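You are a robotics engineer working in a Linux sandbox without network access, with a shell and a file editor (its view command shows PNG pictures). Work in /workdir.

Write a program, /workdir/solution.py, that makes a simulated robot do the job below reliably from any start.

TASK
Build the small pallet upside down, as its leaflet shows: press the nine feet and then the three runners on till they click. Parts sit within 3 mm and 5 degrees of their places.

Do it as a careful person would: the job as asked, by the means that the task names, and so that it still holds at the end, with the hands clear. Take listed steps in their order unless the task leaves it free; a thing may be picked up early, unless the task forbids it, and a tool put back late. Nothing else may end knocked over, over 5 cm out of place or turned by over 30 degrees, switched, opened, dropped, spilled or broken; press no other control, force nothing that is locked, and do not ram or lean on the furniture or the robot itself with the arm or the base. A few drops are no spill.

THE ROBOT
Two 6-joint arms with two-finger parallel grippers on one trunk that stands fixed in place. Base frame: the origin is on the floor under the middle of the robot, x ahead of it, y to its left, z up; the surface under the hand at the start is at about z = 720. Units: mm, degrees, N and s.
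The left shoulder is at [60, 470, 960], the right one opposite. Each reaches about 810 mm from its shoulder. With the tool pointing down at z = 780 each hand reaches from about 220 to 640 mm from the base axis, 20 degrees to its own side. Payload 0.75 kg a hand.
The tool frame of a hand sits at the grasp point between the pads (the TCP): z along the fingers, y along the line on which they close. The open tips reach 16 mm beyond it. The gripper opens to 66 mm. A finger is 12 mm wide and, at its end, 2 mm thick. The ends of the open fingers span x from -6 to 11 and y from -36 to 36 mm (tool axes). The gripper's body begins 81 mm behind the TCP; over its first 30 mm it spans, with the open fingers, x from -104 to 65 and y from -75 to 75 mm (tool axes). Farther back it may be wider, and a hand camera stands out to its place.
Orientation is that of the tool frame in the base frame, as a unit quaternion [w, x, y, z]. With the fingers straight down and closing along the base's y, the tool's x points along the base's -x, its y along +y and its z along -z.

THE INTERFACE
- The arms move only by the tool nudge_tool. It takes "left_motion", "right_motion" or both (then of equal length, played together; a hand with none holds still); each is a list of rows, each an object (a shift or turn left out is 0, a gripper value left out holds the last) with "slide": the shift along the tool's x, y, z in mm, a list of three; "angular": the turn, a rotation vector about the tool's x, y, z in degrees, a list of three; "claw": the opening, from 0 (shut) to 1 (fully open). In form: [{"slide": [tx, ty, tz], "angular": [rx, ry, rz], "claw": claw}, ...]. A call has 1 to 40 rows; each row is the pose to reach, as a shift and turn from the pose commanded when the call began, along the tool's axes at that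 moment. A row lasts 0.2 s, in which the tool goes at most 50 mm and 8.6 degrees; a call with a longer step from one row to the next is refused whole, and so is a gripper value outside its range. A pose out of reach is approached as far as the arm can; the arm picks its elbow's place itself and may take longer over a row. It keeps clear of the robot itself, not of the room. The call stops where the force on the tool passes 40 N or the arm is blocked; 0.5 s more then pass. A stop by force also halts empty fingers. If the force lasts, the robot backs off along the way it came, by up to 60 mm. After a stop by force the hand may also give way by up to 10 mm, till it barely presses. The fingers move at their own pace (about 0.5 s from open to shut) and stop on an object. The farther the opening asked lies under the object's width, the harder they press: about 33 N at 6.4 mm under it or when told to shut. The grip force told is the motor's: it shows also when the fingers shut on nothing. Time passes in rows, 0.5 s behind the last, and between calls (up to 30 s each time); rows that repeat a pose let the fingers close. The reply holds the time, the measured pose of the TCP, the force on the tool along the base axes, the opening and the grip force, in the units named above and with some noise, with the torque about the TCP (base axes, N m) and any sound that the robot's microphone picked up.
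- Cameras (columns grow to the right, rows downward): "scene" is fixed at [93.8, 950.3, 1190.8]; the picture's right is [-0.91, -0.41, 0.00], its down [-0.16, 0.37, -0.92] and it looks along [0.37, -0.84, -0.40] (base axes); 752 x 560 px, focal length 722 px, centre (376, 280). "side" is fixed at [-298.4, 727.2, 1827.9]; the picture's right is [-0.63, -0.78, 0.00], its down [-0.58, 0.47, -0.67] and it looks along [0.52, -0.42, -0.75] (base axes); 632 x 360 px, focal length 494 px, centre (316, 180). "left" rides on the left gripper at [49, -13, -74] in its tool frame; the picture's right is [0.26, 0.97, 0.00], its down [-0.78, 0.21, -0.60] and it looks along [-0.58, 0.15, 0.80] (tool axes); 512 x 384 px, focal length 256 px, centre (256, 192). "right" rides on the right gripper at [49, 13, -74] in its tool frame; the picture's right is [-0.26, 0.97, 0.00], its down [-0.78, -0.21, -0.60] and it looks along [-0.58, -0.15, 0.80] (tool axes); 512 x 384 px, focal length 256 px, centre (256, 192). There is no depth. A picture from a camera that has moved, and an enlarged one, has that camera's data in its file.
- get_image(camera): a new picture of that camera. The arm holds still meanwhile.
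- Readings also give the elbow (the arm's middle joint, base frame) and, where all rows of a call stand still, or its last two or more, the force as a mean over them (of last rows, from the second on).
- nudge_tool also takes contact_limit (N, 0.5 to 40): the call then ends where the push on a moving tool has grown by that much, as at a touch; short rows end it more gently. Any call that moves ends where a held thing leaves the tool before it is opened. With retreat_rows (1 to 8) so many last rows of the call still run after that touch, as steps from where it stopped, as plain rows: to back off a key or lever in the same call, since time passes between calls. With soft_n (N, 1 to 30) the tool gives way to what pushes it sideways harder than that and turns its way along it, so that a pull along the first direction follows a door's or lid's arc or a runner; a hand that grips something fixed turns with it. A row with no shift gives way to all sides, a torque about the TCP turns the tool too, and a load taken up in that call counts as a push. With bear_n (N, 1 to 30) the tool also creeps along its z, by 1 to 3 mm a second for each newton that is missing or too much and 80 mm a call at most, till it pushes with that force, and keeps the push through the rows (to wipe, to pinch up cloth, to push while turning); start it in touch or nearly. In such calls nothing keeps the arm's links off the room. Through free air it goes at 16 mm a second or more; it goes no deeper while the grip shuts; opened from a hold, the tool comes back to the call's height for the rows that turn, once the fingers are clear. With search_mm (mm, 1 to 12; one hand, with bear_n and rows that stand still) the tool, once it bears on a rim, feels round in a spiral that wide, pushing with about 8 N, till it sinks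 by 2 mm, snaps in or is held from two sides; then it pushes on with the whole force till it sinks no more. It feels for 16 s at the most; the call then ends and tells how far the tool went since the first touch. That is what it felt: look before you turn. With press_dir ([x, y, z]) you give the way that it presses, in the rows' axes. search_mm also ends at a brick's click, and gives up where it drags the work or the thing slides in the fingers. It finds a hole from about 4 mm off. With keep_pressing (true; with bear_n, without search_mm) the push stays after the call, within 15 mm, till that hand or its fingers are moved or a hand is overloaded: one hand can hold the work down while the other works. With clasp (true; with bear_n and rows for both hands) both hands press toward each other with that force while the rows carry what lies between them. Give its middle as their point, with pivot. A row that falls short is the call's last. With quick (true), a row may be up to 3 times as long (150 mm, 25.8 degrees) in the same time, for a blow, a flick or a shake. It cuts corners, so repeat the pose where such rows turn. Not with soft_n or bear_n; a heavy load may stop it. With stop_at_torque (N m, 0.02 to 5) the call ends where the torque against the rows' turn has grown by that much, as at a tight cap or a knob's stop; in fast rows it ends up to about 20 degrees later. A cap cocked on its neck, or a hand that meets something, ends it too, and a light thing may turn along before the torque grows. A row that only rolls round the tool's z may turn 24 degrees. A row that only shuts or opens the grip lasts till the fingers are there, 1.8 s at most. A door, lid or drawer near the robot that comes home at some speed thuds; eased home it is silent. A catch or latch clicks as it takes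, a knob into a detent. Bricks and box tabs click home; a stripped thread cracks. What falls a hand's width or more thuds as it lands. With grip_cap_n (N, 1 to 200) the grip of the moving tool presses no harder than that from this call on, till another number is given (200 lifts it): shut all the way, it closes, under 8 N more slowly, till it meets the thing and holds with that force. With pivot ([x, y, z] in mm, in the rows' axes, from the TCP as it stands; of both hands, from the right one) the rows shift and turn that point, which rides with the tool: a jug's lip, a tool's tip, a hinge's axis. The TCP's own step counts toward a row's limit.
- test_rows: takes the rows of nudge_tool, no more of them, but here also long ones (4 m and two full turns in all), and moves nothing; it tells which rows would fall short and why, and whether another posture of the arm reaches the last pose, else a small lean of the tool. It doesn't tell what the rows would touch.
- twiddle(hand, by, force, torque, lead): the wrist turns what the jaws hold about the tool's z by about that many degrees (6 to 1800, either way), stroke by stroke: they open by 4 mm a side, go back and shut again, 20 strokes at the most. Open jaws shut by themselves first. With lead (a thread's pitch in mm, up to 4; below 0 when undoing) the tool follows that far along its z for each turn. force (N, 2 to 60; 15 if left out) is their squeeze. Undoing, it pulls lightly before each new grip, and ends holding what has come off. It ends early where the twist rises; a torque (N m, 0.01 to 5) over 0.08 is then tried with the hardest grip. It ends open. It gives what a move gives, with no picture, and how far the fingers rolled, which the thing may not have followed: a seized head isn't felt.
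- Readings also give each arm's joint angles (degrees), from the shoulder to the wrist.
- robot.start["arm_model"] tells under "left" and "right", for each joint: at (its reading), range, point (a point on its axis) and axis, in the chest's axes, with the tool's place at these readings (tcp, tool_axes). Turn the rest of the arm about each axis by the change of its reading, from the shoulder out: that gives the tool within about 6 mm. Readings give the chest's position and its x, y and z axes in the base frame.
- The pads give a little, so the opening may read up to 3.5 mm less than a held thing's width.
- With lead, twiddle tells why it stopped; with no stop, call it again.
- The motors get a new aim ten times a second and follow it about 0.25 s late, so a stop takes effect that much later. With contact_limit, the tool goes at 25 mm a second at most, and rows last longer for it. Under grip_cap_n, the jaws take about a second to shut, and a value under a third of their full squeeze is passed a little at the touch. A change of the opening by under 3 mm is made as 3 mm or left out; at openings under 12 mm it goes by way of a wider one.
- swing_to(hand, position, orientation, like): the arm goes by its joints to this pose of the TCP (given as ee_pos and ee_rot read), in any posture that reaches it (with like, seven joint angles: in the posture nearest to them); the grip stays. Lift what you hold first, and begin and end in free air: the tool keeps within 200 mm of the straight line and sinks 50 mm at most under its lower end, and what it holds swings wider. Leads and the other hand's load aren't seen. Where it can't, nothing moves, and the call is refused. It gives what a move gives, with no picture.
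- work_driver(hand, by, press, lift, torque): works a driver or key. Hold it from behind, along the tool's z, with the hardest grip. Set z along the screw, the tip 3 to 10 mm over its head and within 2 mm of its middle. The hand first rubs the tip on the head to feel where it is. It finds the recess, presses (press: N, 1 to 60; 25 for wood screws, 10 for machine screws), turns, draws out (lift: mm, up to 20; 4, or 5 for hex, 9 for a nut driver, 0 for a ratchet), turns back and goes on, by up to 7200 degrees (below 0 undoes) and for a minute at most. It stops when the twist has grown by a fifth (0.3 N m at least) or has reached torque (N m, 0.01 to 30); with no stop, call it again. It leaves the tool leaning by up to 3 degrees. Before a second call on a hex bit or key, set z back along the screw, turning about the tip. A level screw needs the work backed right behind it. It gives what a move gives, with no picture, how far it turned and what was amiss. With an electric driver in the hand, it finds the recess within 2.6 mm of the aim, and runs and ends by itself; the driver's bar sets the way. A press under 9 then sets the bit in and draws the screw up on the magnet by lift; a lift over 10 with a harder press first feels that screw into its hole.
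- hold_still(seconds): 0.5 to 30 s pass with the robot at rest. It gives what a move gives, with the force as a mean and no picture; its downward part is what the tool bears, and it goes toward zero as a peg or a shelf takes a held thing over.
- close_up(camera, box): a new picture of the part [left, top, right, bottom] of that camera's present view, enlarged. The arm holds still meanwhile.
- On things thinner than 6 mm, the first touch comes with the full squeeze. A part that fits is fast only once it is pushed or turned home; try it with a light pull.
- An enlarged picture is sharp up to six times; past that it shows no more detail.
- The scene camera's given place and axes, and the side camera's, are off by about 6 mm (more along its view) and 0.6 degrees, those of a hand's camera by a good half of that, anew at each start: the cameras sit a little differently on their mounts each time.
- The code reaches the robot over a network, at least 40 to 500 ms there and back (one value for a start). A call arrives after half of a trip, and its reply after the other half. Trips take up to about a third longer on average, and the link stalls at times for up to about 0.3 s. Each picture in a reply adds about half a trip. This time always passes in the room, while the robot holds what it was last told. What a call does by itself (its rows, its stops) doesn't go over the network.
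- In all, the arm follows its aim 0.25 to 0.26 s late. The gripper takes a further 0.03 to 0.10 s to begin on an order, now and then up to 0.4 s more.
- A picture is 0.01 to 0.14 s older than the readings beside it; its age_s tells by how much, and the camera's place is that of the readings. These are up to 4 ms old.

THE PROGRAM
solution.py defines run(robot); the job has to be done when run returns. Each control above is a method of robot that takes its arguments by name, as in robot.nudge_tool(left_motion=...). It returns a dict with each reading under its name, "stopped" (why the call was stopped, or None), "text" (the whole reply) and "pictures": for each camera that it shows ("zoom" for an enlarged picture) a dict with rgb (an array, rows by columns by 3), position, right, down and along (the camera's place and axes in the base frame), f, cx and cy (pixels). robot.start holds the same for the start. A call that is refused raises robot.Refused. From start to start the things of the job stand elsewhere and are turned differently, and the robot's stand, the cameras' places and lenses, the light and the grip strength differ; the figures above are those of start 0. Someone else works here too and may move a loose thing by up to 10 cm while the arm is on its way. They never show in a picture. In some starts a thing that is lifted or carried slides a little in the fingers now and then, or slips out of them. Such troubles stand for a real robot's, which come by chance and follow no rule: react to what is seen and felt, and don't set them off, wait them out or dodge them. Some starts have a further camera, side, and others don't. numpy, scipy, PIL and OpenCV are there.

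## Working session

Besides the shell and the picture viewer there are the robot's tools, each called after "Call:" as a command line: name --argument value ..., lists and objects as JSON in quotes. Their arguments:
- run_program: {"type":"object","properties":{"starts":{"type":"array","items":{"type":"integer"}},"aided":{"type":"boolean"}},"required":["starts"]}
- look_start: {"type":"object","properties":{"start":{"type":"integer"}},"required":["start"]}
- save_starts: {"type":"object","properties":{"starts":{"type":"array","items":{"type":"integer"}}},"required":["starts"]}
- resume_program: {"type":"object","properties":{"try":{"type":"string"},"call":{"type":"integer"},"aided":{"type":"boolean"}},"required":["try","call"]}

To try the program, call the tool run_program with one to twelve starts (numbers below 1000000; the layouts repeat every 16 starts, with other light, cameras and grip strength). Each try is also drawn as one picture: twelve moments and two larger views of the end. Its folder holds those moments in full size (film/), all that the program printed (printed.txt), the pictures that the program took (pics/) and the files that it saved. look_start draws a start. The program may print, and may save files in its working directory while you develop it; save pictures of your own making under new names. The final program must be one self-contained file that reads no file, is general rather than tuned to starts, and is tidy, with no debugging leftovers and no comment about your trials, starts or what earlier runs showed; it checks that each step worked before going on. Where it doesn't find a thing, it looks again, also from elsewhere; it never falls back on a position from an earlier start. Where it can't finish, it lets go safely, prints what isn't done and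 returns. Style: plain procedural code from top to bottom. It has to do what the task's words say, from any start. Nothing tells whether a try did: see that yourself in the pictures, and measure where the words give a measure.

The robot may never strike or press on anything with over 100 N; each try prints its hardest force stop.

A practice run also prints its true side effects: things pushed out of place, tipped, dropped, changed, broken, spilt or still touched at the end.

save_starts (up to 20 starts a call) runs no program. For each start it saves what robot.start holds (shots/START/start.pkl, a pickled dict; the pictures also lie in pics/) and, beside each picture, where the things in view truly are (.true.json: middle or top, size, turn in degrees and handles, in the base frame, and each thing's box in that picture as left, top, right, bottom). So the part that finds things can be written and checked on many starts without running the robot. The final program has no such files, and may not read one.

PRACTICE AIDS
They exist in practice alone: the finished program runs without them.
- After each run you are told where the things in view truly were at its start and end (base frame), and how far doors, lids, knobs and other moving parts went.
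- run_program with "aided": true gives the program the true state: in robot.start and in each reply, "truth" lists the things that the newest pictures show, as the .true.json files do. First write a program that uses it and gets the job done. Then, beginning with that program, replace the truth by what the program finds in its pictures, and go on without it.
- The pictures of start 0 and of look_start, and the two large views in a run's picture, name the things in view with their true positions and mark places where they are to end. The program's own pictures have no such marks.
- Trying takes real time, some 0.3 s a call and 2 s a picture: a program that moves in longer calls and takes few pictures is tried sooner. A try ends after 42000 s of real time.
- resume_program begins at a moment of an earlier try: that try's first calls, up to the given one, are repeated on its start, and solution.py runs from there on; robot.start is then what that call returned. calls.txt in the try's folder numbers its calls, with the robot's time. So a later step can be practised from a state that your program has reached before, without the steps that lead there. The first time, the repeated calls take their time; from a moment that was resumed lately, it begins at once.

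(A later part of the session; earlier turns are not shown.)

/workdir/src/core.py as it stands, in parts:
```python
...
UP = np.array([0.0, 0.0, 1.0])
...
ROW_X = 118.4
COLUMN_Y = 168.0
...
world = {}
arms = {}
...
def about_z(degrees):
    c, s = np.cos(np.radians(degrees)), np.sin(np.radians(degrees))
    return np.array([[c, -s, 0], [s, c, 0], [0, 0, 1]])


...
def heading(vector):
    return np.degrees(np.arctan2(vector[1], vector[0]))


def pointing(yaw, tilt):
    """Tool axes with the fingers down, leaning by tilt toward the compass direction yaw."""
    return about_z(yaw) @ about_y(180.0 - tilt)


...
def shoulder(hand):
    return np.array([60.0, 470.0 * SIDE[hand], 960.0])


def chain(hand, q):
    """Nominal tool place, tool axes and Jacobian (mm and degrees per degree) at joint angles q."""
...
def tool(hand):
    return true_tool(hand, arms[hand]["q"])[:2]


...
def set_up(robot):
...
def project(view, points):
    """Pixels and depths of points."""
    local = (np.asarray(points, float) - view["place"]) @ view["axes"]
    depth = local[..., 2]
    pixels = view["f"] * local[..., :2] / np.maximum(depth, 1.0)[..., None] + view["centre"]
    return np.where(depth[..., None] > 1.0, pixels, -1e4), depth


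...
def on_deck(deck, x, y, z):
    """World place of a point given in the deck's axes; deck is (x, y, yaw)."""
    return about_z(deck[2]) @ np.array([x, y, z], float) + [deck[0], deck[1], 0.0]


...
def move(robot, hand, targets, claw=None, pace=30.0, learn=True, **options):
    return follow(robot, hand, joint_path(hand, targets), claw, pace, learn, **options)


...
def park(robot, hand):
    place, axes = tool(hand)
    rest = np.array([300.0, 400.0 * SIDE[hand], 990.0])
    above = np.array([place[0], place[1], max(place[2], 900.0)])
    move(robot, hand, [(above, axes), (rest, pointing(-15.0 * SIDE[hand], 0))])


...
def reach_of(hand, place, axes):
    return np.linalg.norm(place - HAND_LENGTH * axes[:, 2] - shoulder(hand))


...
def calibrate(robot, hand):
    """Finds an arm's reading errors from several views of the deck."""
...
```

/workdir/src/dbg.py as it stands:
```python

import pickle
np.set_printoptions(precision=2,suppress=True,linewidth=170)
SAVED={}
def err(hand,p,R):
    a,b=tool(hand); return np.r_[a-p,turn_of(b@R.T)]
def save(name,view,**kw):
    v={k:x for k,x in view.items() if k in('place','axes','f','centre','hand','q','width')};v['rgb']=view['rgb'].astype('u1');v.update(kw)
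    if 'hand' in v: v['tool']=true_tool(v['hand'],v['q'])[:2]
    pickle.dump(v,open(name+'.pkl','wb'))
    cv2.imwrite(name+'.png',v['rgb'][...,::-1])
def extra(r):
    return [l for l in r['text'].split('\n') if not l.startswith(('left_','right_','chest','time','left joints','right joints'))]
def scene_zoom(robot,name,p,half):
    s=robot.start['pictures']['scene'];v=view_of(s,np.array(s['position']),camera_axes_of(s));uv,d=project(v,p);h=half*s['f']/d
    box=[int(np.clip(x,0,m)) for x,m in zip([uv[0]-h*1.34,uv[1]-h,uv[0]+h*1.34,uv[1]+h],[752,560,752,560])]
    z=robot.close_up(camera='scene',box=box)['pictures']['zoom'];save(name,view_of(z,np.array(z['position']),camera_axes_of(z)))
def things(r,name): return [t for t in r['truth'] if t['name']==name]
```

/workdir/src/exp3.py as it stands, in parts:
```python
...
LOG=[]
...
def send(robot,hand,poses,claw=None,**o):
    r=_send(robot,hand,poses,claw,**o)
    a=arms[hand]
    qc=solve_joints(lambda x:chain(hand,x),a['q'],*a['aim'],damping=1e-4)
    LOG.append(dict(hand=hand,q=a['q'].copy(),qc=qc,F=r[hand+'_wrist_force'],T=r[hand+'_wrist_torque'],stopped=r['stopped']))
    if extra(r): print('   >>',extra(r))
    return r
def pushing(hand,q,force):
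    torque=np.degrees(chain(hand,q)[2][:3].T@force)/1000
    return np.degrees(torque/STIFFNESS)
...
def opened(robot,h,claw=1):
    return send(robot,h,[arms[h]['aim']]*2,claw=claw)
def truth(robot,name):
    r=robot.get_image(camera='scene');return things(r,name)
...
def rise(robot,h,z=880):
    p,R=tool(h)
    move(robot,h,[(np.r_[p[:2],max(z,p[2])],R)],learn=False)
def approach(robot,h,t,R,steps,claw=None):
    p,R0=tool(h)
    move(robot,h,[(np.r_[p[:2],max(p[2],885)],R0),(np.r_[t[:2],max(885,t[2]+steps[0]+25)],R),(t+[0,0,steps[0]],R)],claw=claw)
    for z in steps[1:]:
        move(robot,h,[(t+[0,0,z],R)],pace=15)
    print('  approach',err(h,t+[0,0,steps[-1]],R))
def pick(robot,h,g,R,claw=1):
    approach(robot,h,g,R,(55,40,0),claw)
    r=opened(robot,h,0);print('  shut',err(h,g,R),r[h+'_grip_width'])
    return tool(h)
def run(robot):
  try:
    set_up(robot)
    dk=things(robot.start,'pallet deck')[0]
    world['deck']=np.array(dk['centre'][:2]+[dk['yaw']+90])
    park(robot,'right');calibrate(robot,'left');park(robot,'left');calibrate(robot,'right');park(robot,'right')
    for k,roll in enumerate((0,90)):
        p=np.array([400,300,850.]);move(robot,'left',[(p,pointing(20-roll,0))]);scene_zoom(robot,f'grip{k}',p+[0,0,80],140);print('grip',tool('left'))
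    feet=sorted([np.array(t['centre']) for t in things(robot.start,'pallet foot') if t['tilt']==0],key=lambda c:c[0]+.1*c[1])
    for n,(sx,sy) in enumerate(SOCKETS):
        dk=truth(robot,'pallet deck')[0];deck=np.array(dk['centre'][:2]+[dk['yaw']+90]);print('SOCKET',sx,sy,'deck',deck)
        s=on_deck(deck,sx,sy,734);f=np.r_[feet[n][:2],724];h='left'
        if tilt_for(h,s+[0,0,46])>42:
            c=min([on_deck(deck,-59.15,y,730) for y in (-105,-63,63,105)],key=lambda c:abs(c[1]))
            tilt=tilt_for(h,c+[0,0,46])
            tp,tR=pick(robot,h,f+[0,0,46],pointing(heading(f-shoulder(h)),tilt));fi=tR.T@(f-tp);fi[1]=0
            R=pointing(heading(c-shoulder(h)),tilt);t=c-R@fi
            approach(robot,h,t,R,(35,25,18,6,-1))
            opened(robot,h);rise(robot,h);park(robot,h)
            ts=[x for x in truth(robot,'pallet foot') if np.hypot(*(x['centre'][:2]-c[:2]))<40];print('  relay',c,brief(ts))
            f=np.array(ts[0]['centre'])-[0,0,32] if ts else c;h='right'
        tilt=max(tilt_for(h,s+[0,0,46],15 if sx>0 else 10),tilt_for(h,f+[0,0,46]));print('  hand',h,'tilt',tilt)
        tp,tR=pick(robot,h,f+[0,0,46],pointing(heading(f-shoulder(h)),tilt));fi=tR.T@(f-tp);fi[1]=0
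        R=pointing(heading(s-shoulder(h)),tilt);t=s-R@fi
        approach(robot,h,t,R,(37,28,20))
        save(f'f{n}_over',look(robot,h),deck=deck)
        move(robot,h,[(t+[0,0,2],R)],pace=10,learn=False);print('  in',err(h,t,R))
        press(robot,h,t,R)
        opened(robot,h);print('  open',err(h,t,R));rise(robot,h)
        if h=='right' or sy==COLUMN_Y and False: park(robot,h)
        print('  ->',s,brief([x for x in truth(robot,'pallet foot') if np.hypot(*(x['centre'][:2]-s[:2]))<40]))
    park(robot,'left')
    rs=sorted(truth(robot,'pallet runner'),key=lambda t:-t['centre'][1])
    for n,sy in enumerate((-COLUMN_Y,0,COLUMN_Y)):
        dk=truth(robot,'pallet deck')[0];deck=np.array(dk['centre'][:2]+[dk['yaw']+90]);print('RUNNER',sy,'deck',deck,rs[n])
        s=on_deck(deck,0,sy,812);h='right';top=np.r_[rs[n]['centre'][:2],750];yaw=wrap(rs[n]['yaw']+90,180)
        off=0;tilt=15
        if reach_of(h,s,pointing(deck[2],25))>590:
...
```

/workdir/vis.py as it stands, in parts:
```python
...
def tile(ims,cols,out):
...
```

View /workdir/runs/008_start8/film.png

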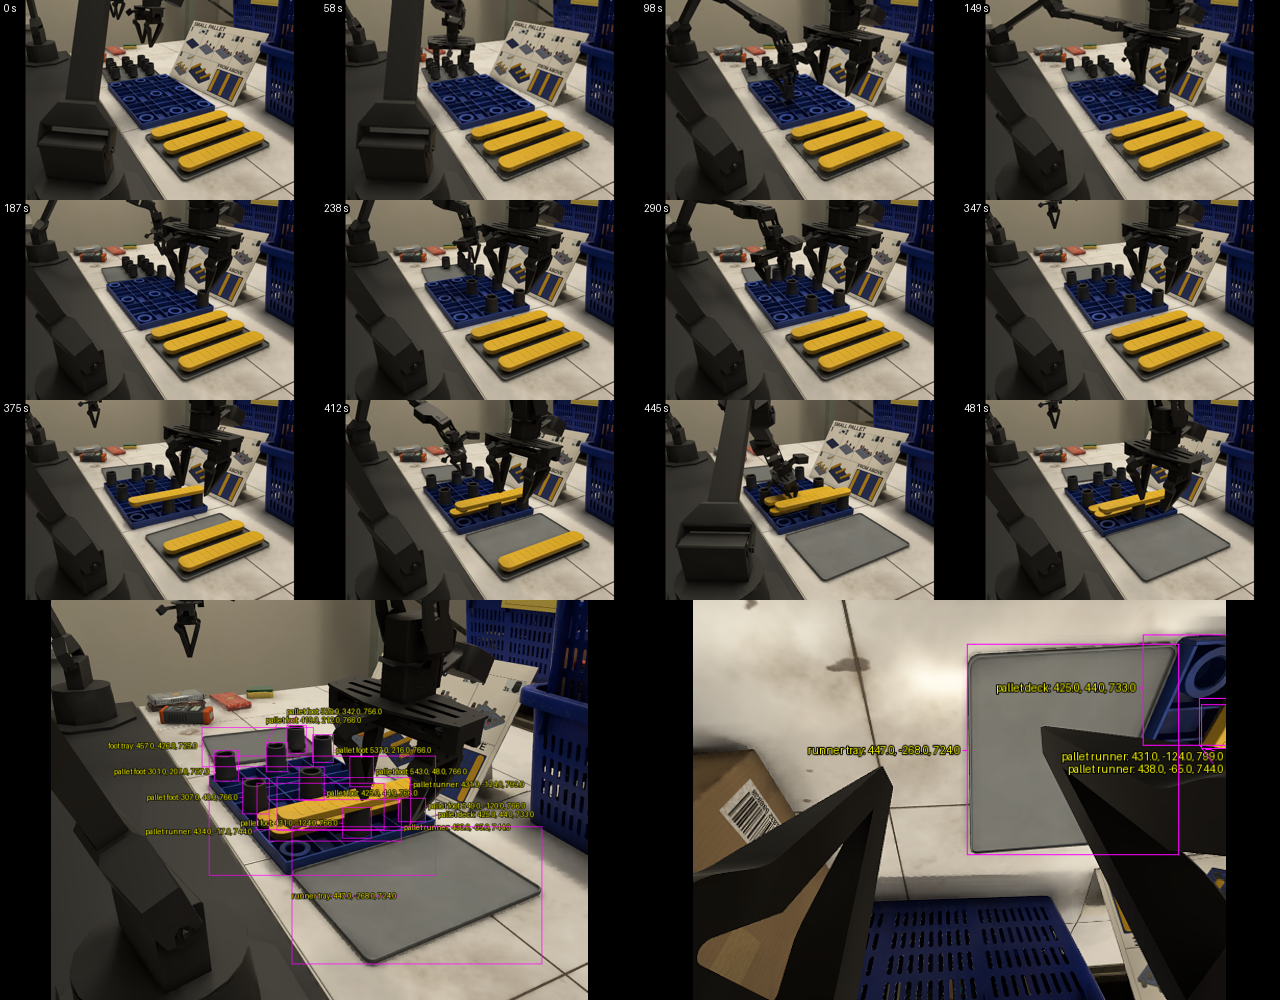

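```bash
cd /workdir && cat > stiff.py <<'E'
import pickle,sys,numpy as np
sys.path.insert(0,'src');from core import *
np.set_printoptions(precision=2,suppress=True,linewidth=170)
L=pickle.load(open(sys.argv[1],'rb'))
for hand in ('left','right'):
    rows=[l for l in L if l['hand']==hand and not l['stopped']]
    D=np.array([l['qc']-l['q'] for l in rows])
    tau=[]
    for l in rows:
        J=chain(hand,l['q'])[2]
        tau.append(-(np.degrees(J[:3].T@np.array(l['F']))/1000+J[3:].T@np.array(l['T'])))
    tau=np.array(tau)
    print(hand,len(rows))
    for j in range(6):
        ok=np.abs(D[:,j])<12
        A=np.c_[np.radians(D[ok,j]),np.ones(ok.sum())]
        c=np.linalg.lstsq(A,tau[ok,j],rcond=None)[0]
        print(j,c,'res',np.std(tau[ok,j]-A@c).round(3),'tau sd',tau[ok,j].std().round(2),'D pct',np.percentile(D[:,j],[5,25,50,75,95]))
E
python3 stiff.py runs/008_start8/log.pkl
cat > gp.py <<'E'
import pickle,sys,numpy as np
sys.path.insert(0,'src');from core import *
from vis import tile
ims=[]
for k,(p,R) in enumerate((([400.23,302.26,851.14],pointing(20,0)),([402.08,298.15,849.86],pointing(-70,0)))):
    v=pickle.load(open(f'runs/008_start8/grip{k}.pkl','rb'));im=(255*(v['rgb']/255.)**.55).astype('u1');im=cv2.resize(im,None,fx=1,fy=1)
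    print((v['place']-p)@R)
    for z in (16,0,-20,-40,-60,-81):
        for y in (-60,-45,-33,33,45,60):
            u=project(v,np.array(p)+R@[0,y,z])[0];cv2.circle(im,tuple(int(x) for x in u),2,(255,0,0),-1)
        for x in (-25,25):
            u=project(v,np.array(p)+R@[x,33,z])[0];cv2.circle(im,tuple(int(x) for x in u),2,(0,255,0),-1)
    ims.append(im)
tile(ims,2,'v/a.png')
E
python3 gp.py
```

```text
left 186
0 [26.38 -0.15] res 0.418 tau sd 0.43 D pct [-0.24  0.    0.14  0.3   0.53]
1 [128.75   1.58] res 2.589 tau sd 3.51 D pct [-1.82  0.01  0.42  0.75  1.89]
2 [162.56  -0.02] res 2.504 tau sd 3.21 D pct [-0.49  0.03  0.41  0.83  1.94]
3 [ 2.37 -0.03] res 0.192 tau sd 0.19 D pct [-1.03  0.15  0.61  0.95  1.34]
4 [60.19  0.45] res 1.317 tau sd 1.44 D pct [-1.1  -0.4  -0.11  0.19  0.89]
5 [-0.09  0.01] res 0.043 tau sd 0.04 D pct [-0.81 -0.34 -0.12  0.07  0.89]
right 72
0 [23.53 -0.  ] res 0.678 tau sd 0.71 D pct [-0.71 -0.28 -0.02  0.09  0.38]
1 [152.5    0.14] res 2.85 tau sd 4.69 D pct [-1.43  0.45  0.75  1.35  3.67]
2 [55.73  0.91] res 3.137 tau sd 3.4 D pct [-0.52 -0.01  0.45  1.    1.62]
3 [13.05  0.22] res 0.371 tau sd 0.43 D pct [-2.2  -0.57 -0.25  0.16  0.93]
4 [23.86  0.01] res 1.563 tau sd 1.65 D pct [-1.12 -0.49 -0.18  0.21  0.68]
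5 [1.01 0.02] res 0.094 tau sd 0.1 D pct [-0.4  -0.06  0.15  0.51  1.2 ]
[ 713.76 -891.72 -314.76]
[-887.22 -714.09 -316.04]
```

View /workdir/v/a.png

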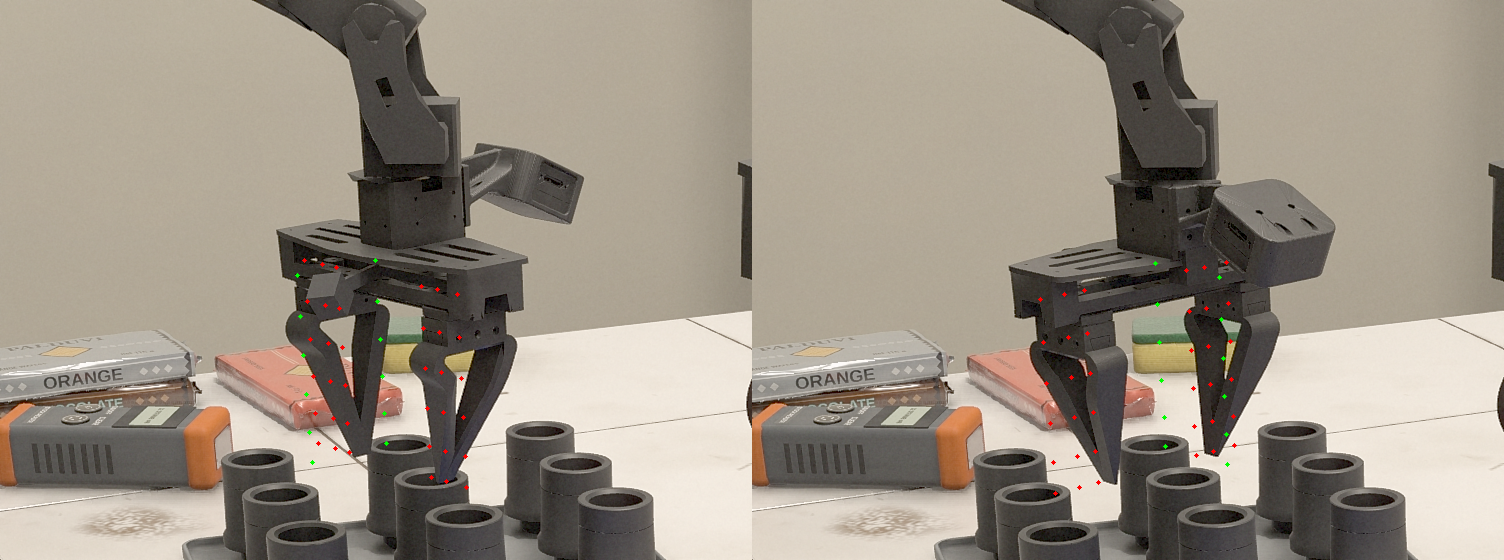

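```bash
cd /workdir && cat > stiff.py <<'E'
import pickle,sys,numpy as np
sys.path.insert(0,'src');from core import *
np.set_printoptions(precision=2,suppress=True,linewidth=170)
L=pickle.load(open(sys.argv[1],'rb'))
n=0
for i,l in enumerate(L):
    hand=l['hand'];J=chain(hand,l['q'])[2]
    tau=-(np.degrees(J[:3].T@np.array(l['F']))/1000+J[3:].T@np.array(l['T']))
    if l['F'][2]>6.5 or (i and L[i-1]['F'][2]>6.5):
        n+=1
        if n<45: print(i,hand[0],l['qc']-l['q'],'dq',(l['q']-L[i-1]['q'])[[1,2,4]],tau[[0,1,2,4]],l['F'])
E
python3 stiff.py runs/008_start8/log.pkl; sed -n 150,170p runs/008_start8/calls.txt | cut -c1-200
```

```text
44 r [ 0.09  1.33  0.72 -0.32  0.15 -0.08] dq [ 0.02 -0.14  0.96] [ 0.02  3.3   0.35 -0.91] [-7.1, -5.6, 7.1]
45 r [ 0.09  2.03  1.08 -0.26  0.7  -0.15] dq [-0.01  0.08 -0.11] [ 0.78 11.24  9.45  4.26] [15.4, 10.3, 12.5]
46 r [ 0.12  2.65  1.73 -0.4   0.35  0.13] dq [ 0.07 -0.22  0.78] [0.71 9.93 5.47 1.09] [0.4, -1.0, 15.3]
47 r [ 0.08  3.41  1.79 -0.28  0.94 -0.05] dq [-0.07  0.37 -0.15] [ 0.15 16.2  12.14  4.77] [14.5, 10.9, 20.2]
48 r [ 0.03  0.22 -0.37 -0.11  0.12  0.2 ] dq [-0.22  0.37 -0.12] [-0.13 -0.92 -1.06 -0.5 ] [-3.2, -2.0, -0.8]
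60 l [ 0.08 -0.49  2.14  0.14 -0.71  0.23] dq [-0.02  0.09 -0.11] [-0.24  4.96  2.29  0.11] [-2.7, 1.6, 8.2]
61 l [ 0.04  0.47  2.38  0.13 -0.12  0.2 ] dq [-0.13  0.28 -0.11] [-0.15 10.34  8.78  4.21] [15.2, -12.1, 10.9]
62 l [0.   1.35 2.4  0.15 0.47 0.04] dq [-0.19  0.41 -0.2 ] [ 0.16 13.6  11.11  5.06] [18.1, -13.9, 15.1]
63 l [0.03 2.11 2.44 0.06 0.89 0.04] dq [-0.07  0.39 -0.03] [ 0.63 14.78 10.7   4.21] [12.8, -8.7, 18.4]
64 l [-0.02 -1.06  2.17  0.06 -1.54 -0.02] dq [ 1.06 -2.17  1.54] [ 0.26 -1.   -4.1  -4.02] [-16.5, 13.6, 4.7]
76 l [-0.03  1.    0.7   0.23  0.9  -0.1 ] dq [ 0.01 -0.02  0.2 ] [0.3  6.31 6.38 2.67] [10.2, -3.9, 7.6]
77 l [-0.05  1.62  1.09  0.18  0.62 -0.18] dq [-0.02 -0.01  0.68] [0.38 7.52 6.   2.23] [6.2, -2.0, 10.8]
78 l [-0.06  2.22  1.47  0.21  1.03 -0.2 ] dq [-0.01  0.01 -0.01] [-0.27 11.    9.27  3.34] [10.8, -5.4, 15.7]
79 l [-0.06  2.72  1.77  0.27  1.1  -0.37] dq [0.1  0.08 0.32] [ 0.44 14.28 11.64  3.86] [13.9, -5.2, 21.3]
80 l [ 0.    0.03 -0.05 -0.04  0.1   0.08] dq [-0.03  0.05 -0.1 ] [-0.4   4.11  2.46  0.44] [0.6, -1.1, 7.4]
81 l [ 0.01  0.03 -0.05 -0.11  0.08  0.09] dq [-0.   -0.01  0.02] [-0.19 -0.3  -0.21 -0.01] [-0.4, -0.1, -0.6]
93 l [ 0.03  1.71  1.04  0.72  0.65 -0.34] dq [-0.12  0.4   0.04] [-0.36 12.06 10.37  4.92] [12.1, -18.6, 12.3]
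94 l [ 0.02  2.3   1.73  0.73  0.37 -0.23] dq [ 0.14 -0.22  0.96] [-0.13 12.7   8.72  3.17] [5.3, -8.1, 16.4]
95 l [-0.09  0.01 -0.    0.3  -0.   -0.4 ] dq [-0.01  0.    0.  ] [-0.37  0.08 -1.66 -1.49] [-6.6, 8.9, 2.7]
106 l [ 0.05  0.05  0.43  0.68  0.08 -0.2 ] dq [-0.01  0.1  -0.2 ] [-0.01  5.29  5.22  1.88] [6.7, -6.7, 7.2]
107 l [ 0.05  0.77  0.83  0.64  0.4  -0.21] dq [-0.03  0.04 -0.  ] [-0.34  7.25  6.69  2.6 ] [6.7, -7.7, 9.7]
108 l [ 0.09  1.41  1.06  0.44  0.77 -0.02] dq [-0.06  0.13 -0.1 ] [-0.39  9.46  9.4   3.59] [11.2, -12.3, 12.4]
109 l [ 0.09  2.05  1.31  0.48  0.78 -0.09] dq [-0.07  0.12  0.26] [-1.2   9.77  7.47  2.47] [3.7, -7.0, 14.9]
110 l [ 0.08  2.67  1.29  0.5   1.11 -0.11] dq [-0.04  0.38 -0.06] [-0.11 13.89 12.78  4.55] [14.2, -14.7, 19.5]
111 l [-0.05  0.07 -0.12  0.11  0.18 -0.14] dq [-0.07  0.12 -0.18] [-0.07  3.16  2.56  0.69] [2.5, -2.6, 5.1]
121 l [-0.31  1.12  0.23  0.57 -0.61 -0.77] dq [ 2.16  0.39 -2.77] [-0.54  3.67  1.41 -0.27] [-2.0, -0.3, 9.9]
122 l [-0.13  0.98  0.27  0.26 -0.29 -0.52] dq [ 0.01 -0.   -0.01] [-0.12  3.71  1.3  -0.17] [-2.2, 0.9, 9.7]
123 l [-0.1   1.53  0.61  0.1   0.03 -0.34] dq [ 0.    0.02 -0.  ] [-0.59  5.98  3.76  0.61] [0.7, -1.9, 13.7]
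124 l [-0.23  1.92  0.8   0.47  0.39 -0.62] dq [ 0.07  0.11 -0.1 ] [-0.85  8.28  5.76  1.26] [2.3, -3.5, 18.0]
125 l [-0.04  0.01  0.01  0.11 -0.01 -0.32] dq [-0.01 -0.01  0.01] [-0.53  1.62  0.42 -0.15] [-1.9, -0.3, 4.4]
139 l [ 0.31  1.15  0.6   1.01  0.54 -0.01] dq [-0.23  0.51 -0.58] [-0.17  7.46  5.31  1.67] [2.5, -6.1, 10.4]
140 l [ 0.32  1.78  1.04  0.96  0.55 -0.01] dq [ 0.01 -0.04  0.26] [-0.14 10.34  7.89  2.54] [5.1, -11.6, 14.0]
141 l [ 0.27  2.42  1.44  1.06  0.79 -0.13] dq [ 0.   -0.01  0.02] [-0.45 12.29  8.3   2.31] [3.0, -8.4, 17.9]
142 l [-0.11  0.01 -0.02  0.4  -0.11  0.01] dq [-0.01  0.02  0.11] [-1.61  6.42  5.03  1.57] [1.3, -9.3, 8.7]
143 l [ 0.01  0.06 -0.09  0.39  0.01 -0.  ] dq [-0.05  0.07 -0.12] [-0.14  0.91  1.94  1.2 ] [3.0, -6.8, -0.5]
152 l [ 0.23  0.99  0.59  1.3  -0.63 -0.51] dq [ 1.65  0.25 -2.27] [-0.86  3.86  1.23 -0.49] [-2.9, 1.0, 10.2]
153 l [ 0.24  0.36  0.6   0.94  0.08 -0.3 ] dq [ 0.49  0.13 -0.37] [-0.6   2.13  2.01  0.51] [0.7, -3.2, 4.0]
154 l [ 0.19  0.76  0.8   0.96  0.6  -0.29] dq [ 0.19  0.18 -0.2 ] [-0.52  3.86  2.94  1.01] [0.3, -2.4, 6.9]
155 l [ 0.21  1.24  1.11  0.85  0.86 -0.27] dq [ 0.01  0.01 -0.  ] [-1.09  7.2   7.01  2.27] [3.7, -9.7, 12.2]
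156 l [ 0.21  1.73  1.4   0.88  1.13 -0.29] dq [0.   0.02 0.  ] [-0.86  8.89  9.63  3.46] [7.1, -13.9, 13.6]
157 l [ 0.21  2.25  1.42  0.95  1.4  -0.18] dq [-0.03  0.29 -0.01] [-1.11 10.96 10.66  3.69] [6.5, -13.5, 18.0]
158 l [-0.09  0.01 -0.01  0.23  0.08 -0.39] dq [-0.01  0.01 -0.08] [-1.56  2.14  0.51 -0.49] [-3.7, -0.6, 6.2]
171 l [ 0.4   0.95  1.03  1.21  0.87 -0.97] dq [ 0.09 -0.01 -0.01] [0.08 3.13 2.48 0.9 ] [1.3, -0.8, 7.7]
172 l [ 0.46  1.24  1.27  1.07  0.64 -0.49] dq [ 0.06 -0.01  0.5 ] [-0.87  4.07  3.63  1.39] [0.9, -3.9, 9.3]
150 238.2 s get_image
151 238.3 s get_image
152 242.4 s nudge_tool
153 243.6 s nudge_tool
154 245.0 s nudge_tool
155 246.2 s nudge_tool
156 250.0 s nudge_tool
157 251.0 s nudge_tool
158 252.0 s nudge_tool
159 252.1 s get_image
160 253.3 s nudge_tool
161 254.3 s nudge_tool
162 255.3 s nudge_tool
163 256.5 s nudge_tool
164 257.5 s nudge_tool
165 259.1 s nudge_tool
166 260.7 s nudge_tool
167 260.8 s get_image
168 261.0 s get_image
169 263.2 s nudge_tool
170 264.2 s nudge_tool
```

```bash
cd /workdir && cat > stiff.py <<'E'
import pickle,sys,numpy as np
sys.path.insert(0,'src');from core import *
np.set_printoptions(precision=2,suppress=True,linewidth=170)
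L=pickle.load(open(sys.argv[1],'rb'))
for i,l in enumerate(L):
    hand=l['hand'];p,R,J=chain(hand,l['q'])
    if 49<=i<=72 or 86<=i<=97: print(i,hand[0],int(reach_of(hand,p,R)),l['q'].round(1),l['qc']-l['q'],l['F'])
E
python3 stiff.py runs/008_start8/log.pkl; python3 -c "
import pickle;s=pickle.load(open('shots/0/start.pkl','rb'));print(s.keys());print(s['arm_model']['left'])" | cut -c1-1500
```

```text
49 r 575 [37.7 59.7 47.5  0.  58.  -2.1] [ 0.06  0.24 -0.55 -0.32  0.12  0.3 ] [8.4, 5.7, -0.5]
50 r 587 [37.7 53.7 39.3  0.1 72.5 -2.1] [ 0.08 -2.22  0.24 -0.48 -0.35  0.23] [0.0, 0.1, -5.3]
51 r 334 [ 16.6 -20.8 124.3  -0.1  74.   -1.1] [ 0.07 -0.34 -0.07 -0.91  0.57  0.21] [7.0, 2.7, 0.4]
52 l 266 [  5.4   3.4 139.1   3.2  22.4  -1.3] [ 0.18  0.52  0.34 -0.97 -0.15  1.1 ] [1.3, -1.1, 4.2]
53 l 262 [  5.3   6.1 139.9   2.5  18.9  -0.9] [ 0.57  0.79  0.18 -1.47 -0.03  1.7 ] [1.0, 0.5, 4.3]
54 l 259 [  5.9  14.7 140.4   4.2   9.9  -2.4] [ 0.3   0.67  0.22 -2.44 -0.05  2.5 ] [2.4, -0.4, 4.0]
55 l 259 [  6.   14.8 140.5   3.9   9.8  -1.9] [ 0.2   0.58  0.21 -2.15  0.02  2.  ] [-3.0, 0.9, 5.9]
56 l 587 [38.1 60.9 39.4 -0.9 66.   2.4] [ 0.1  -0.06  0.83  0.52 -0.65 -0.04] [3.5, -2.2, 2.5]
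57 l 587 [37.8 60.9 39.5  0.  65.   1.5] [-0.15 -2.53  1.58  0.48 -1.18 -0.06] [13.3, -9.7, -1.8]
58 l 585 [37.7 60.9 40.8  0.6 63.2  1.2] [-0.1  -1.6   1.25  0.66 -0.81 -0.27] [10.5, -8.2, 0.6]
59 l 586 [37.7 62.9 40.6  1.3 61.8  0.6] [ 0.03 -0.29  2.03  0.33 -1.38 -0.03] [4.0, -4.1, 6.1]
60 l 585 [37.7 62.9 40.7  1.1 61.7  0.6] [ 0.08 -0.49  2.14  0.14 -0.71  0.23] [-2.7, 1.6, 8.2]
61 l 585 [37.8 62.8 41.   1.  61.6  0.6] [ 0.04  0.47  2.38  0.13 -0.12  0.2 ] [15.2, -12.1, 10.9]
62 l 585 [37.8 62.6 41.4  0.9 61.4  0.8] [0.   1.35 2.4  0.15 0.47 0.04] [18.1, -13.9, 15.1]
63 l 584 [37.8 62.5 41.8  0.9 61.4  0.8] [0.03 2.11 2.44 0.06 0.89 0.04] [12.8, -8.7, 18.4]
64 l 587 [37.8 63.6 39.6  0.8 62.9  0.8] [-0.02 -1.06  2.17  0.06 -1.54 -0.02] [-16.5, 13.6, 4.7]
65 l 586 [37.8 63.6 40.1  0.9 62.5  0.7] [-0.01 -1.08  1.66 -0.04 -1.16  0.06] [10.0, -8.5, -1.3]
66 l 599 [37.8 59.7 27.4  0.8 79.2  0.8] [ 0.02 -3.5   3.17  0.31 -1.78 -0.01] [-0.3, 0.8, -3.3]
67 l 270 [ -8.    3.6 138.3   3.2  22.5  -0.9] [-0.19  1.19 -0.07 -0.92 -0.1   0.72] [1.8, 0.5, 3.9]
68 l 271 [ -8.2   7.5 137.9   2.2  19.6  -0.2] [-0.18  0.89 -0.62 -1.1  -0.14  0.85] [-7.1, 0.2, 1.9]
69 l 271 [ -8.   15.9 138.    3.5  11.3  -1.4] [-0.25  0.75  0.37 -1.38 -0.49  0.89] [1.7, 0.0, 4.7]
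70 l 271 [ -8.   16.  138.    3.5  11.2  -1.4] [-0.24  0.65  0.36 -1.38 -0.39  0.89] [-0.1, -0.1, 6.5]
71 l 503 [23.5 40.2 79.   0.3 46.7  1. ] [ 0.26  0.36  0.64  0.04 -0.7   0.17] [3.0, 0.0, 3.4]
72 l 502 [23.5 41.  79.   0.8 45.8  1. ] [ 0.32  0.06  1.05  0.15 -1.18 -0.16] [-0.1, -0.9, 3.4]
86 l 318 [ 16.3  23.5 127.9   9.1   2.9  -7.5] [-0.11  0.55  0.09 -1.33 -0.45  1.38] [-6.9, 0.2, 4.8]
87 l 587 [55.4 62.3 39.7  1.7 53.2 -0.5] [ 0.14 -0.87  2.18  0.75 -1.48 -0.18] [1.6, -2.5, 2.1]
88 l 586 [55.4 62.3 40.6  1.1 51.8  0.3] [ 0.17 -3.58  2.54  0.57 -1.71  0.19] [9.0, -13.1, -3.8]
89 l 584 [55.4 62.2 42.1  1.  50.2  0.7] [ 0.17 -3.55  2.    0.87 -1.4  -0.02] [13.4, -17.6, -4.9]
90 l 581 [55.4 62.3 43.8  1.1 47.3  0.8] [ 0.22  0.32  0.47  1.04 -0.37 -0.28] [-5.3, 8.0, 5.0]
91 l 581 [55.3 62.3 43.8  1.2 47.3  0.8] [ 0.07  0.14  0.67  0.82  0.54 -0.42] [-1.8, 2.0, 4.5]
92 l 581 [55.4 62.4 44.1  1.1 48.6  0.7] [ 0.02  0.87  0.97  0.78  0.02 -0.36] [1.4, -1.2, 6.0]
93 l 580 [55.4 62.3 44.5  1.1 48.7  0.7] [ 0.03  1.71  1.04  0.72  0.65 -0.34] [12.1, -18.6, 12.3]
94 l 580 [55.4 62.4 44.3  1.  49.6  0.6] [ 0.02  2.3   1.73  0.73  0.37 -0.23] [5.3, -8.1, 16.4]
95 l 580 [55.5 62.4 44.3  0.7 49.6  1. ] [-0.09  0.01 -0.    0.3  -0.   -0.4 ] [-6.6, 8.9, 2.7]
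96 l 580 [55.5 62.5 44.2  0.9 49.7  1. ] [-0.06 -0.01  0.06  0.09 -0.03 -0.39] [-3.5, 4.9, 0.5]
97 l 587 [55.5 55.  39.6  1.1 61.8  0.9] [-0.01 -2.58 -0.86  0.75  0.45 -0.28] [-0.1, -0.6, -5.3]
dict_keys(['stopped', 'text', 'time', 'left_ee_pos', 'left_ee_rot', 'left_wrist_force', 'left_wrist_torque', 'left_grip_width', 'left_finger_force', 'left_joint angles', 'left_elbow', 'right_ee_pos', 'right_ee_rot', 'right_wrist_force', 'right_wrist_torque', 'right_grip_width', 'right_finger_force', 'right_joint angles', 'right_elbow', 'chest position', 'chest axes', 'pictures', 'arm_model'])
{'at': [16.83, 7.46, 0.0, 80.14, -0.14, 93.17, 16.73], 'range': [[-175.0, 175.0], [-104.0, 70.0], [0.0, 0.0], [2.0, 178.0], [-175.0, 175.0], [-105.0, 126.0], [-175.0, 175.0]], 'point': [[60.0, 470.0, -48.0], [60.0, 470.0, 0.0], [60.0, 470.0, 0.0], [153.8, 441.6, 289.7], [345.1, 383.8, 298.1], [440.7, 354.8, 302.3], [439.4, 355.5, 197.6]], 'axis': [[0.0, 0.0, -1.0], [0.2895, 0.9572, 0.0], [0.0, 0.0, 0.0], [0.2895, 0.9572, 0.0], [-0.9563, 0.2893, -0.0418], [0.2894, 0.9572, 0.0025], [0.0121, -0.0063, 0.9999]], 'slides': [False, False, False, False, False, False, False], 'tcp': [438.3, 356.1, 102.6], 'tool_axes': [[-0.9999, 0.0008, 0.0113], [0.0009, 1.0, 0.0063], [-0.0113, 0.0063, -0.9999]]}
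```

```bash
cd /workdir && python3 - <<'E'
s=open('src/exp3.py').read()
head=s[:s.index('def run(robot)')]
open('src/exp4.py','w').write(head+'''
def run(robot):
  global STIFFNESS
  try:
    set_up(robot)
    dk=things(robot.start,'pallet deck')[0]
    world['deck']=np.array(dk['centre'][:2]+[dk['yaw']+90])
    park(robot,'right');calibrate(robot,'left')
    feet=sorted([np.array(t['centre']) for t in things(robot.start,'pallet foot') if t['tilt']==0],key=lambda c:c[0]+.1*c[1])
    for n,(sx,sy,tilt) in enumerate(((ROW_X,0,25),(0,COLUMN_Y,10),(-ROW_X,COLUMN_Y,10))):
        dk=truth(robot,'pallet deck')[0];deck=np.array(dk['centre'][:2]+[dk['yaw']+90]);print('SOCKET',sx,sy,'deck',deck)
        s=on_deck(deck,sx,sy,734);f=np.r_[feet[n][:2],724];h='left'
        tp,tR=pick(robot,h,f+[0,0,46],pointing(heading(f-shoulder(h)),tilt));fi=tR.T@(f-tp);fi[1]=0
        R=pointing(heading(s-shoulder(h)),tilt);t=s-R@fi
        approach(robot,h,t,R,(37,28,20))
        move(robot,h,[(t+[0,0,2],R)],pace=10,learn=False);print('  in',err(h,t,R))
        a=arms[h];Z=about_z(heading(s-shoulder(h)))
        for k4,k2,lead in ((150,227,1.2),(60,227,1.2),(150,227,0),(1000,300,1.2),(37,227,1.2)):
            STIFFNESS=np.array([43.,265,k2,10.4,k4,10.4]);q0=a['q'].copy();p0=tool(h)[0];print(' model',k4,k2,lead)
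            for f in (8,15,22,29):
                aim=q0+pushing(h,q0,-f*UP)+[0,lead,0,0,0,0]
                r=send(robot,h,[chain(h,aim)[:2]]*4)
                print('   ',f,'drift',(tool(h)[0]-p0)@Z,'F',np.array(r[h+'_wrist_force'])@Z,'D',(aim-a['q'])[[1,2,4]],[(k,np.array(v)@Z) for k,v in r.items() if 'mean' in k and h in k])
                if n==0 and f==8 and lead==0: print(r['text'])
            r=send(robot,h,[chain(h,a['q'])[:2]]*3);print('    relax',(tool(h)[0]-p0)@Z,np.array(r[h+'_wrist_force'])@Z)
        a['lead'][:]=0
        opened(robot,h);rise(robot,h)
  finally:
    pickle.dump(LOG,open('log.pkl','wb'))
''')
E
cat src/core.py src/dbg.py src/exp4.py > solution.py; python3 -c "import solution"
```

```text
(no output)
```

Call:
run_program --starts '[2]' --aided true

```text
start 2: the program ran to its end; ended at 187 s after 127 calls; force stops 4, the hardest at 43 N; side effects: none; picture: runs/009_start2/film.png
truly, at the start (base frame, mm): pallet deck middle [420.0, 74.0, 733.0], turned -91.0 degrees; pallet foot middle [343.0, 495.0, 756.0], turned -92.0 degrees; pallet foot middle [340.0, 419.0, 756.0], turned -92.0 degrees; pallet foot middle [337.0, 343.0, 756.0], turned -92.0 degrees; pallet foot middle [431.0, 491.0, 756.0], turned -92.0 degrees; pallet foot middle [428.0, 415.0, 756.0], turned -92.0 degrees; pallet foot middle [425.0, 339.0, 756.0], turned -92.0 degrees; pallet foot middle [519.0, 487.0, 756.0], turned -92.0 degrees; pallet foot middle [516.0, 411.0, 756.0], turned -92.0 degrees; pallet foot middle [513.0, 336.0, 756.0], turned -92.0 degrees; pallet runner middle [430.0, -206.0, 737.0], turned -81.0 degrees; pallet runner middle [442.0, -283.0, 737.0], turned -81.0 degrees; pallet runner middle [454.0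, -360.0, 737.0], turned -81.0 degrees; foot tray middle [428.0, 415.0, 725.0], turned -92.0 degrees; runner tray middle [442.0, -283.0, 724.0], turned -81.0 degrees; pallet leaflet middle [753.0, 100.0, 853.0], turned -90.0 degrees
truly, at the end (base frame, mm): pallet deck middle [416.0, 77.0, 733.0], turned -91.0 degrees; pallet foot middle [302.0, 247.0, 766.0], turned -142.0 degrees; pallet foot middle [420.0, 245.0, 766.0], turned -116.0 degrees; pallet foot middle [534.0, 74.0, 766.0], turned -109.0 degrees; pallet foot middle [431.0, 491.0, 756.0], turned -92.0 degrees; pallet foot middle [428.0, 415.0, 756.0], turned -92.0 degrees; pallet foot middle [425.0, 339.0, 756.0], turned -92.0 degrees; pallet foot middle [519.0, 487.0, 756.0], turned -92.0 degrees; pallet foot middle [516.0, 411.0, 756.0], turned -92.0 degrees; pallet foot middle [513.0, 335.0, 756.0], turned -92.0 degrees; pallet runner middle [430.0, -206.0, 737.0], turned -81.0 degrees; pallet runner middle [442.0, -283.0, 737.0], turned -81.0 degrees; pallet runner middle [454.0, -360.0, 737.0], turned -81.0 degrees; foot tray middle [428.0, 415.0, 725.0], turned -92.0 degrees; runner tray middle [442.0, -283.0, 724.0], turned -81.0 degrees; left full carton flap middle [534.0, -605.0, 1122.0], turned to 243.0 degrees (shut 0.0, open 190.0)
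truly, parts that move: left full carton flap turns from 0 (shut) to 190 (open) degrees: 243 at the start, 243 to 243 on the way, 243 at the end; barcode reader clear key slides from 0 (shut) to 2 (open) mm: -0 at the start, -0 to -0 on the way, -0 at the end
9,  8.39]))]
   >> ['stops so far: 3, the hardest at 43 N']
    15 drift [-0.02 -0.1  -0.1 ] F [ 3.54  0.15 15.3 ] D [1.08 0.71 0.31] [('left_mean force', array([ 3.  , -0.19, 14.33]))]
   >> ['stops so far: 3, the hardest at 43 N']
    22 drift [-0.17 -0.25 -0.16] F [ 7.14  1.71 14.5 ] D [1.6  0.99 0.5 ] [('left_mean force', array([ 7.32,  0.81, 16.  ]))]
   >> ['stops so far: 3, the hardest at 43 N']
    29 drift [-0.12 -0.08 -0.18] F [ 9.8   1.04 23.8 ] D [2.14 1.25 0.81] [('left_mean force', array([10.28,  0.91, 24.04]))]
   >> ['stops so far: 3, the hardest at 43 N']
    relax [-0.04  0.04 -0.13] [-1.77 -1.77  3.3 ]
 model 1000 300 1.2
   >> ['stops so far: 3, the hardest at 43 N']
    8 drift [-0.01 -0.04 -0.01] F [-2.23  0.79 17.7 ] D [1.77 0.31 0.01] [('left_mean force', array([-2.78, -0.4 , 16.73]))]
   >> ['stops so far: 3, the hardest at 43 N']
    15 drift [ 0.03  0.1  -0.08] F [-2.28 -2.25 26.3 ] D [2.28 0.53 0.13] [('left_mean force', array([-0.83, -1.47, 24.58]))]
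   >> ['stops so far: 3, the hardest at 43 N']
    22 drift [ 0.04  0.08 -0.15] F [-5.81 -0.21 30.4 ] D [2.77 0.79 0.15] [('left_mean force', array([-4.44, -0.46, 31.1 ]))]
   >> ['stops so far: 4, the hardest at 43 N', 'stopped in row 4 (left hand): the force on the tool passed its limit at 40 N (the readings are from after the stop); the commanded pose is now the measured one']
    29 drift [ 0.01  0.01 -0.11] F [ 0.45 -1.08  6.2 ] D [3.3  1.01 0.25] [('left_mean force', array([-1.23, -0.65, 36.57]))]
   >> ['stops so far: 4, the hardest at 43 N']
    relax [-0.03  0.07 -0.04] [ 2.21 -1.36  2.8 ]
 model 37 227 1.2
   >> ['stops so far: 4, the hardest at 43 N']
    8 drift [ 0.01 -0.15 -0.01] F [-2.69 -0.04 14.6 ] D [1.76 0.43 0.44] [('left_mean force', array([-2.14, -0.14, 13.65]))]
   >> ['stops so far: 4, the hardest at 43 N']
    15 drift [-0.07 -0.19 -0.04] F [ 7.64 -0.01 20.1 ] D [2.27 0.78 0.85] [('left_mean force', array([ 7.14,  0.69, 20.02]))]
   >> ['stops so far: 4, the hardest at 43 N']
    22 drift [-0.33 -0.33 -0.06] F [ 8.17  0.75 19.5 ] D [2.77 1.14 1.18] [('left_mean force', array([ 8.11,  1.04, 21.05]))]
   >> ['stops so far: 4, the hardest at 43 N']
    29 drift [-0.76 -0.31 -0.09] F [10.07  0.47 24.9 ] D [3.29 1.48 1.49] [('left_mean force', array([10.19,  0.68, 25.97]))]
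   >> ['stops so far: 4, the hardest at 43 N']
    relax [-0.62  0.    0.03] [ 4.85 -0.96  3.7 ]
   >> ['stops so far: 4, the hardest at 43 N']
   >> ['stops so far: 4, the hardest at 43 N']
```

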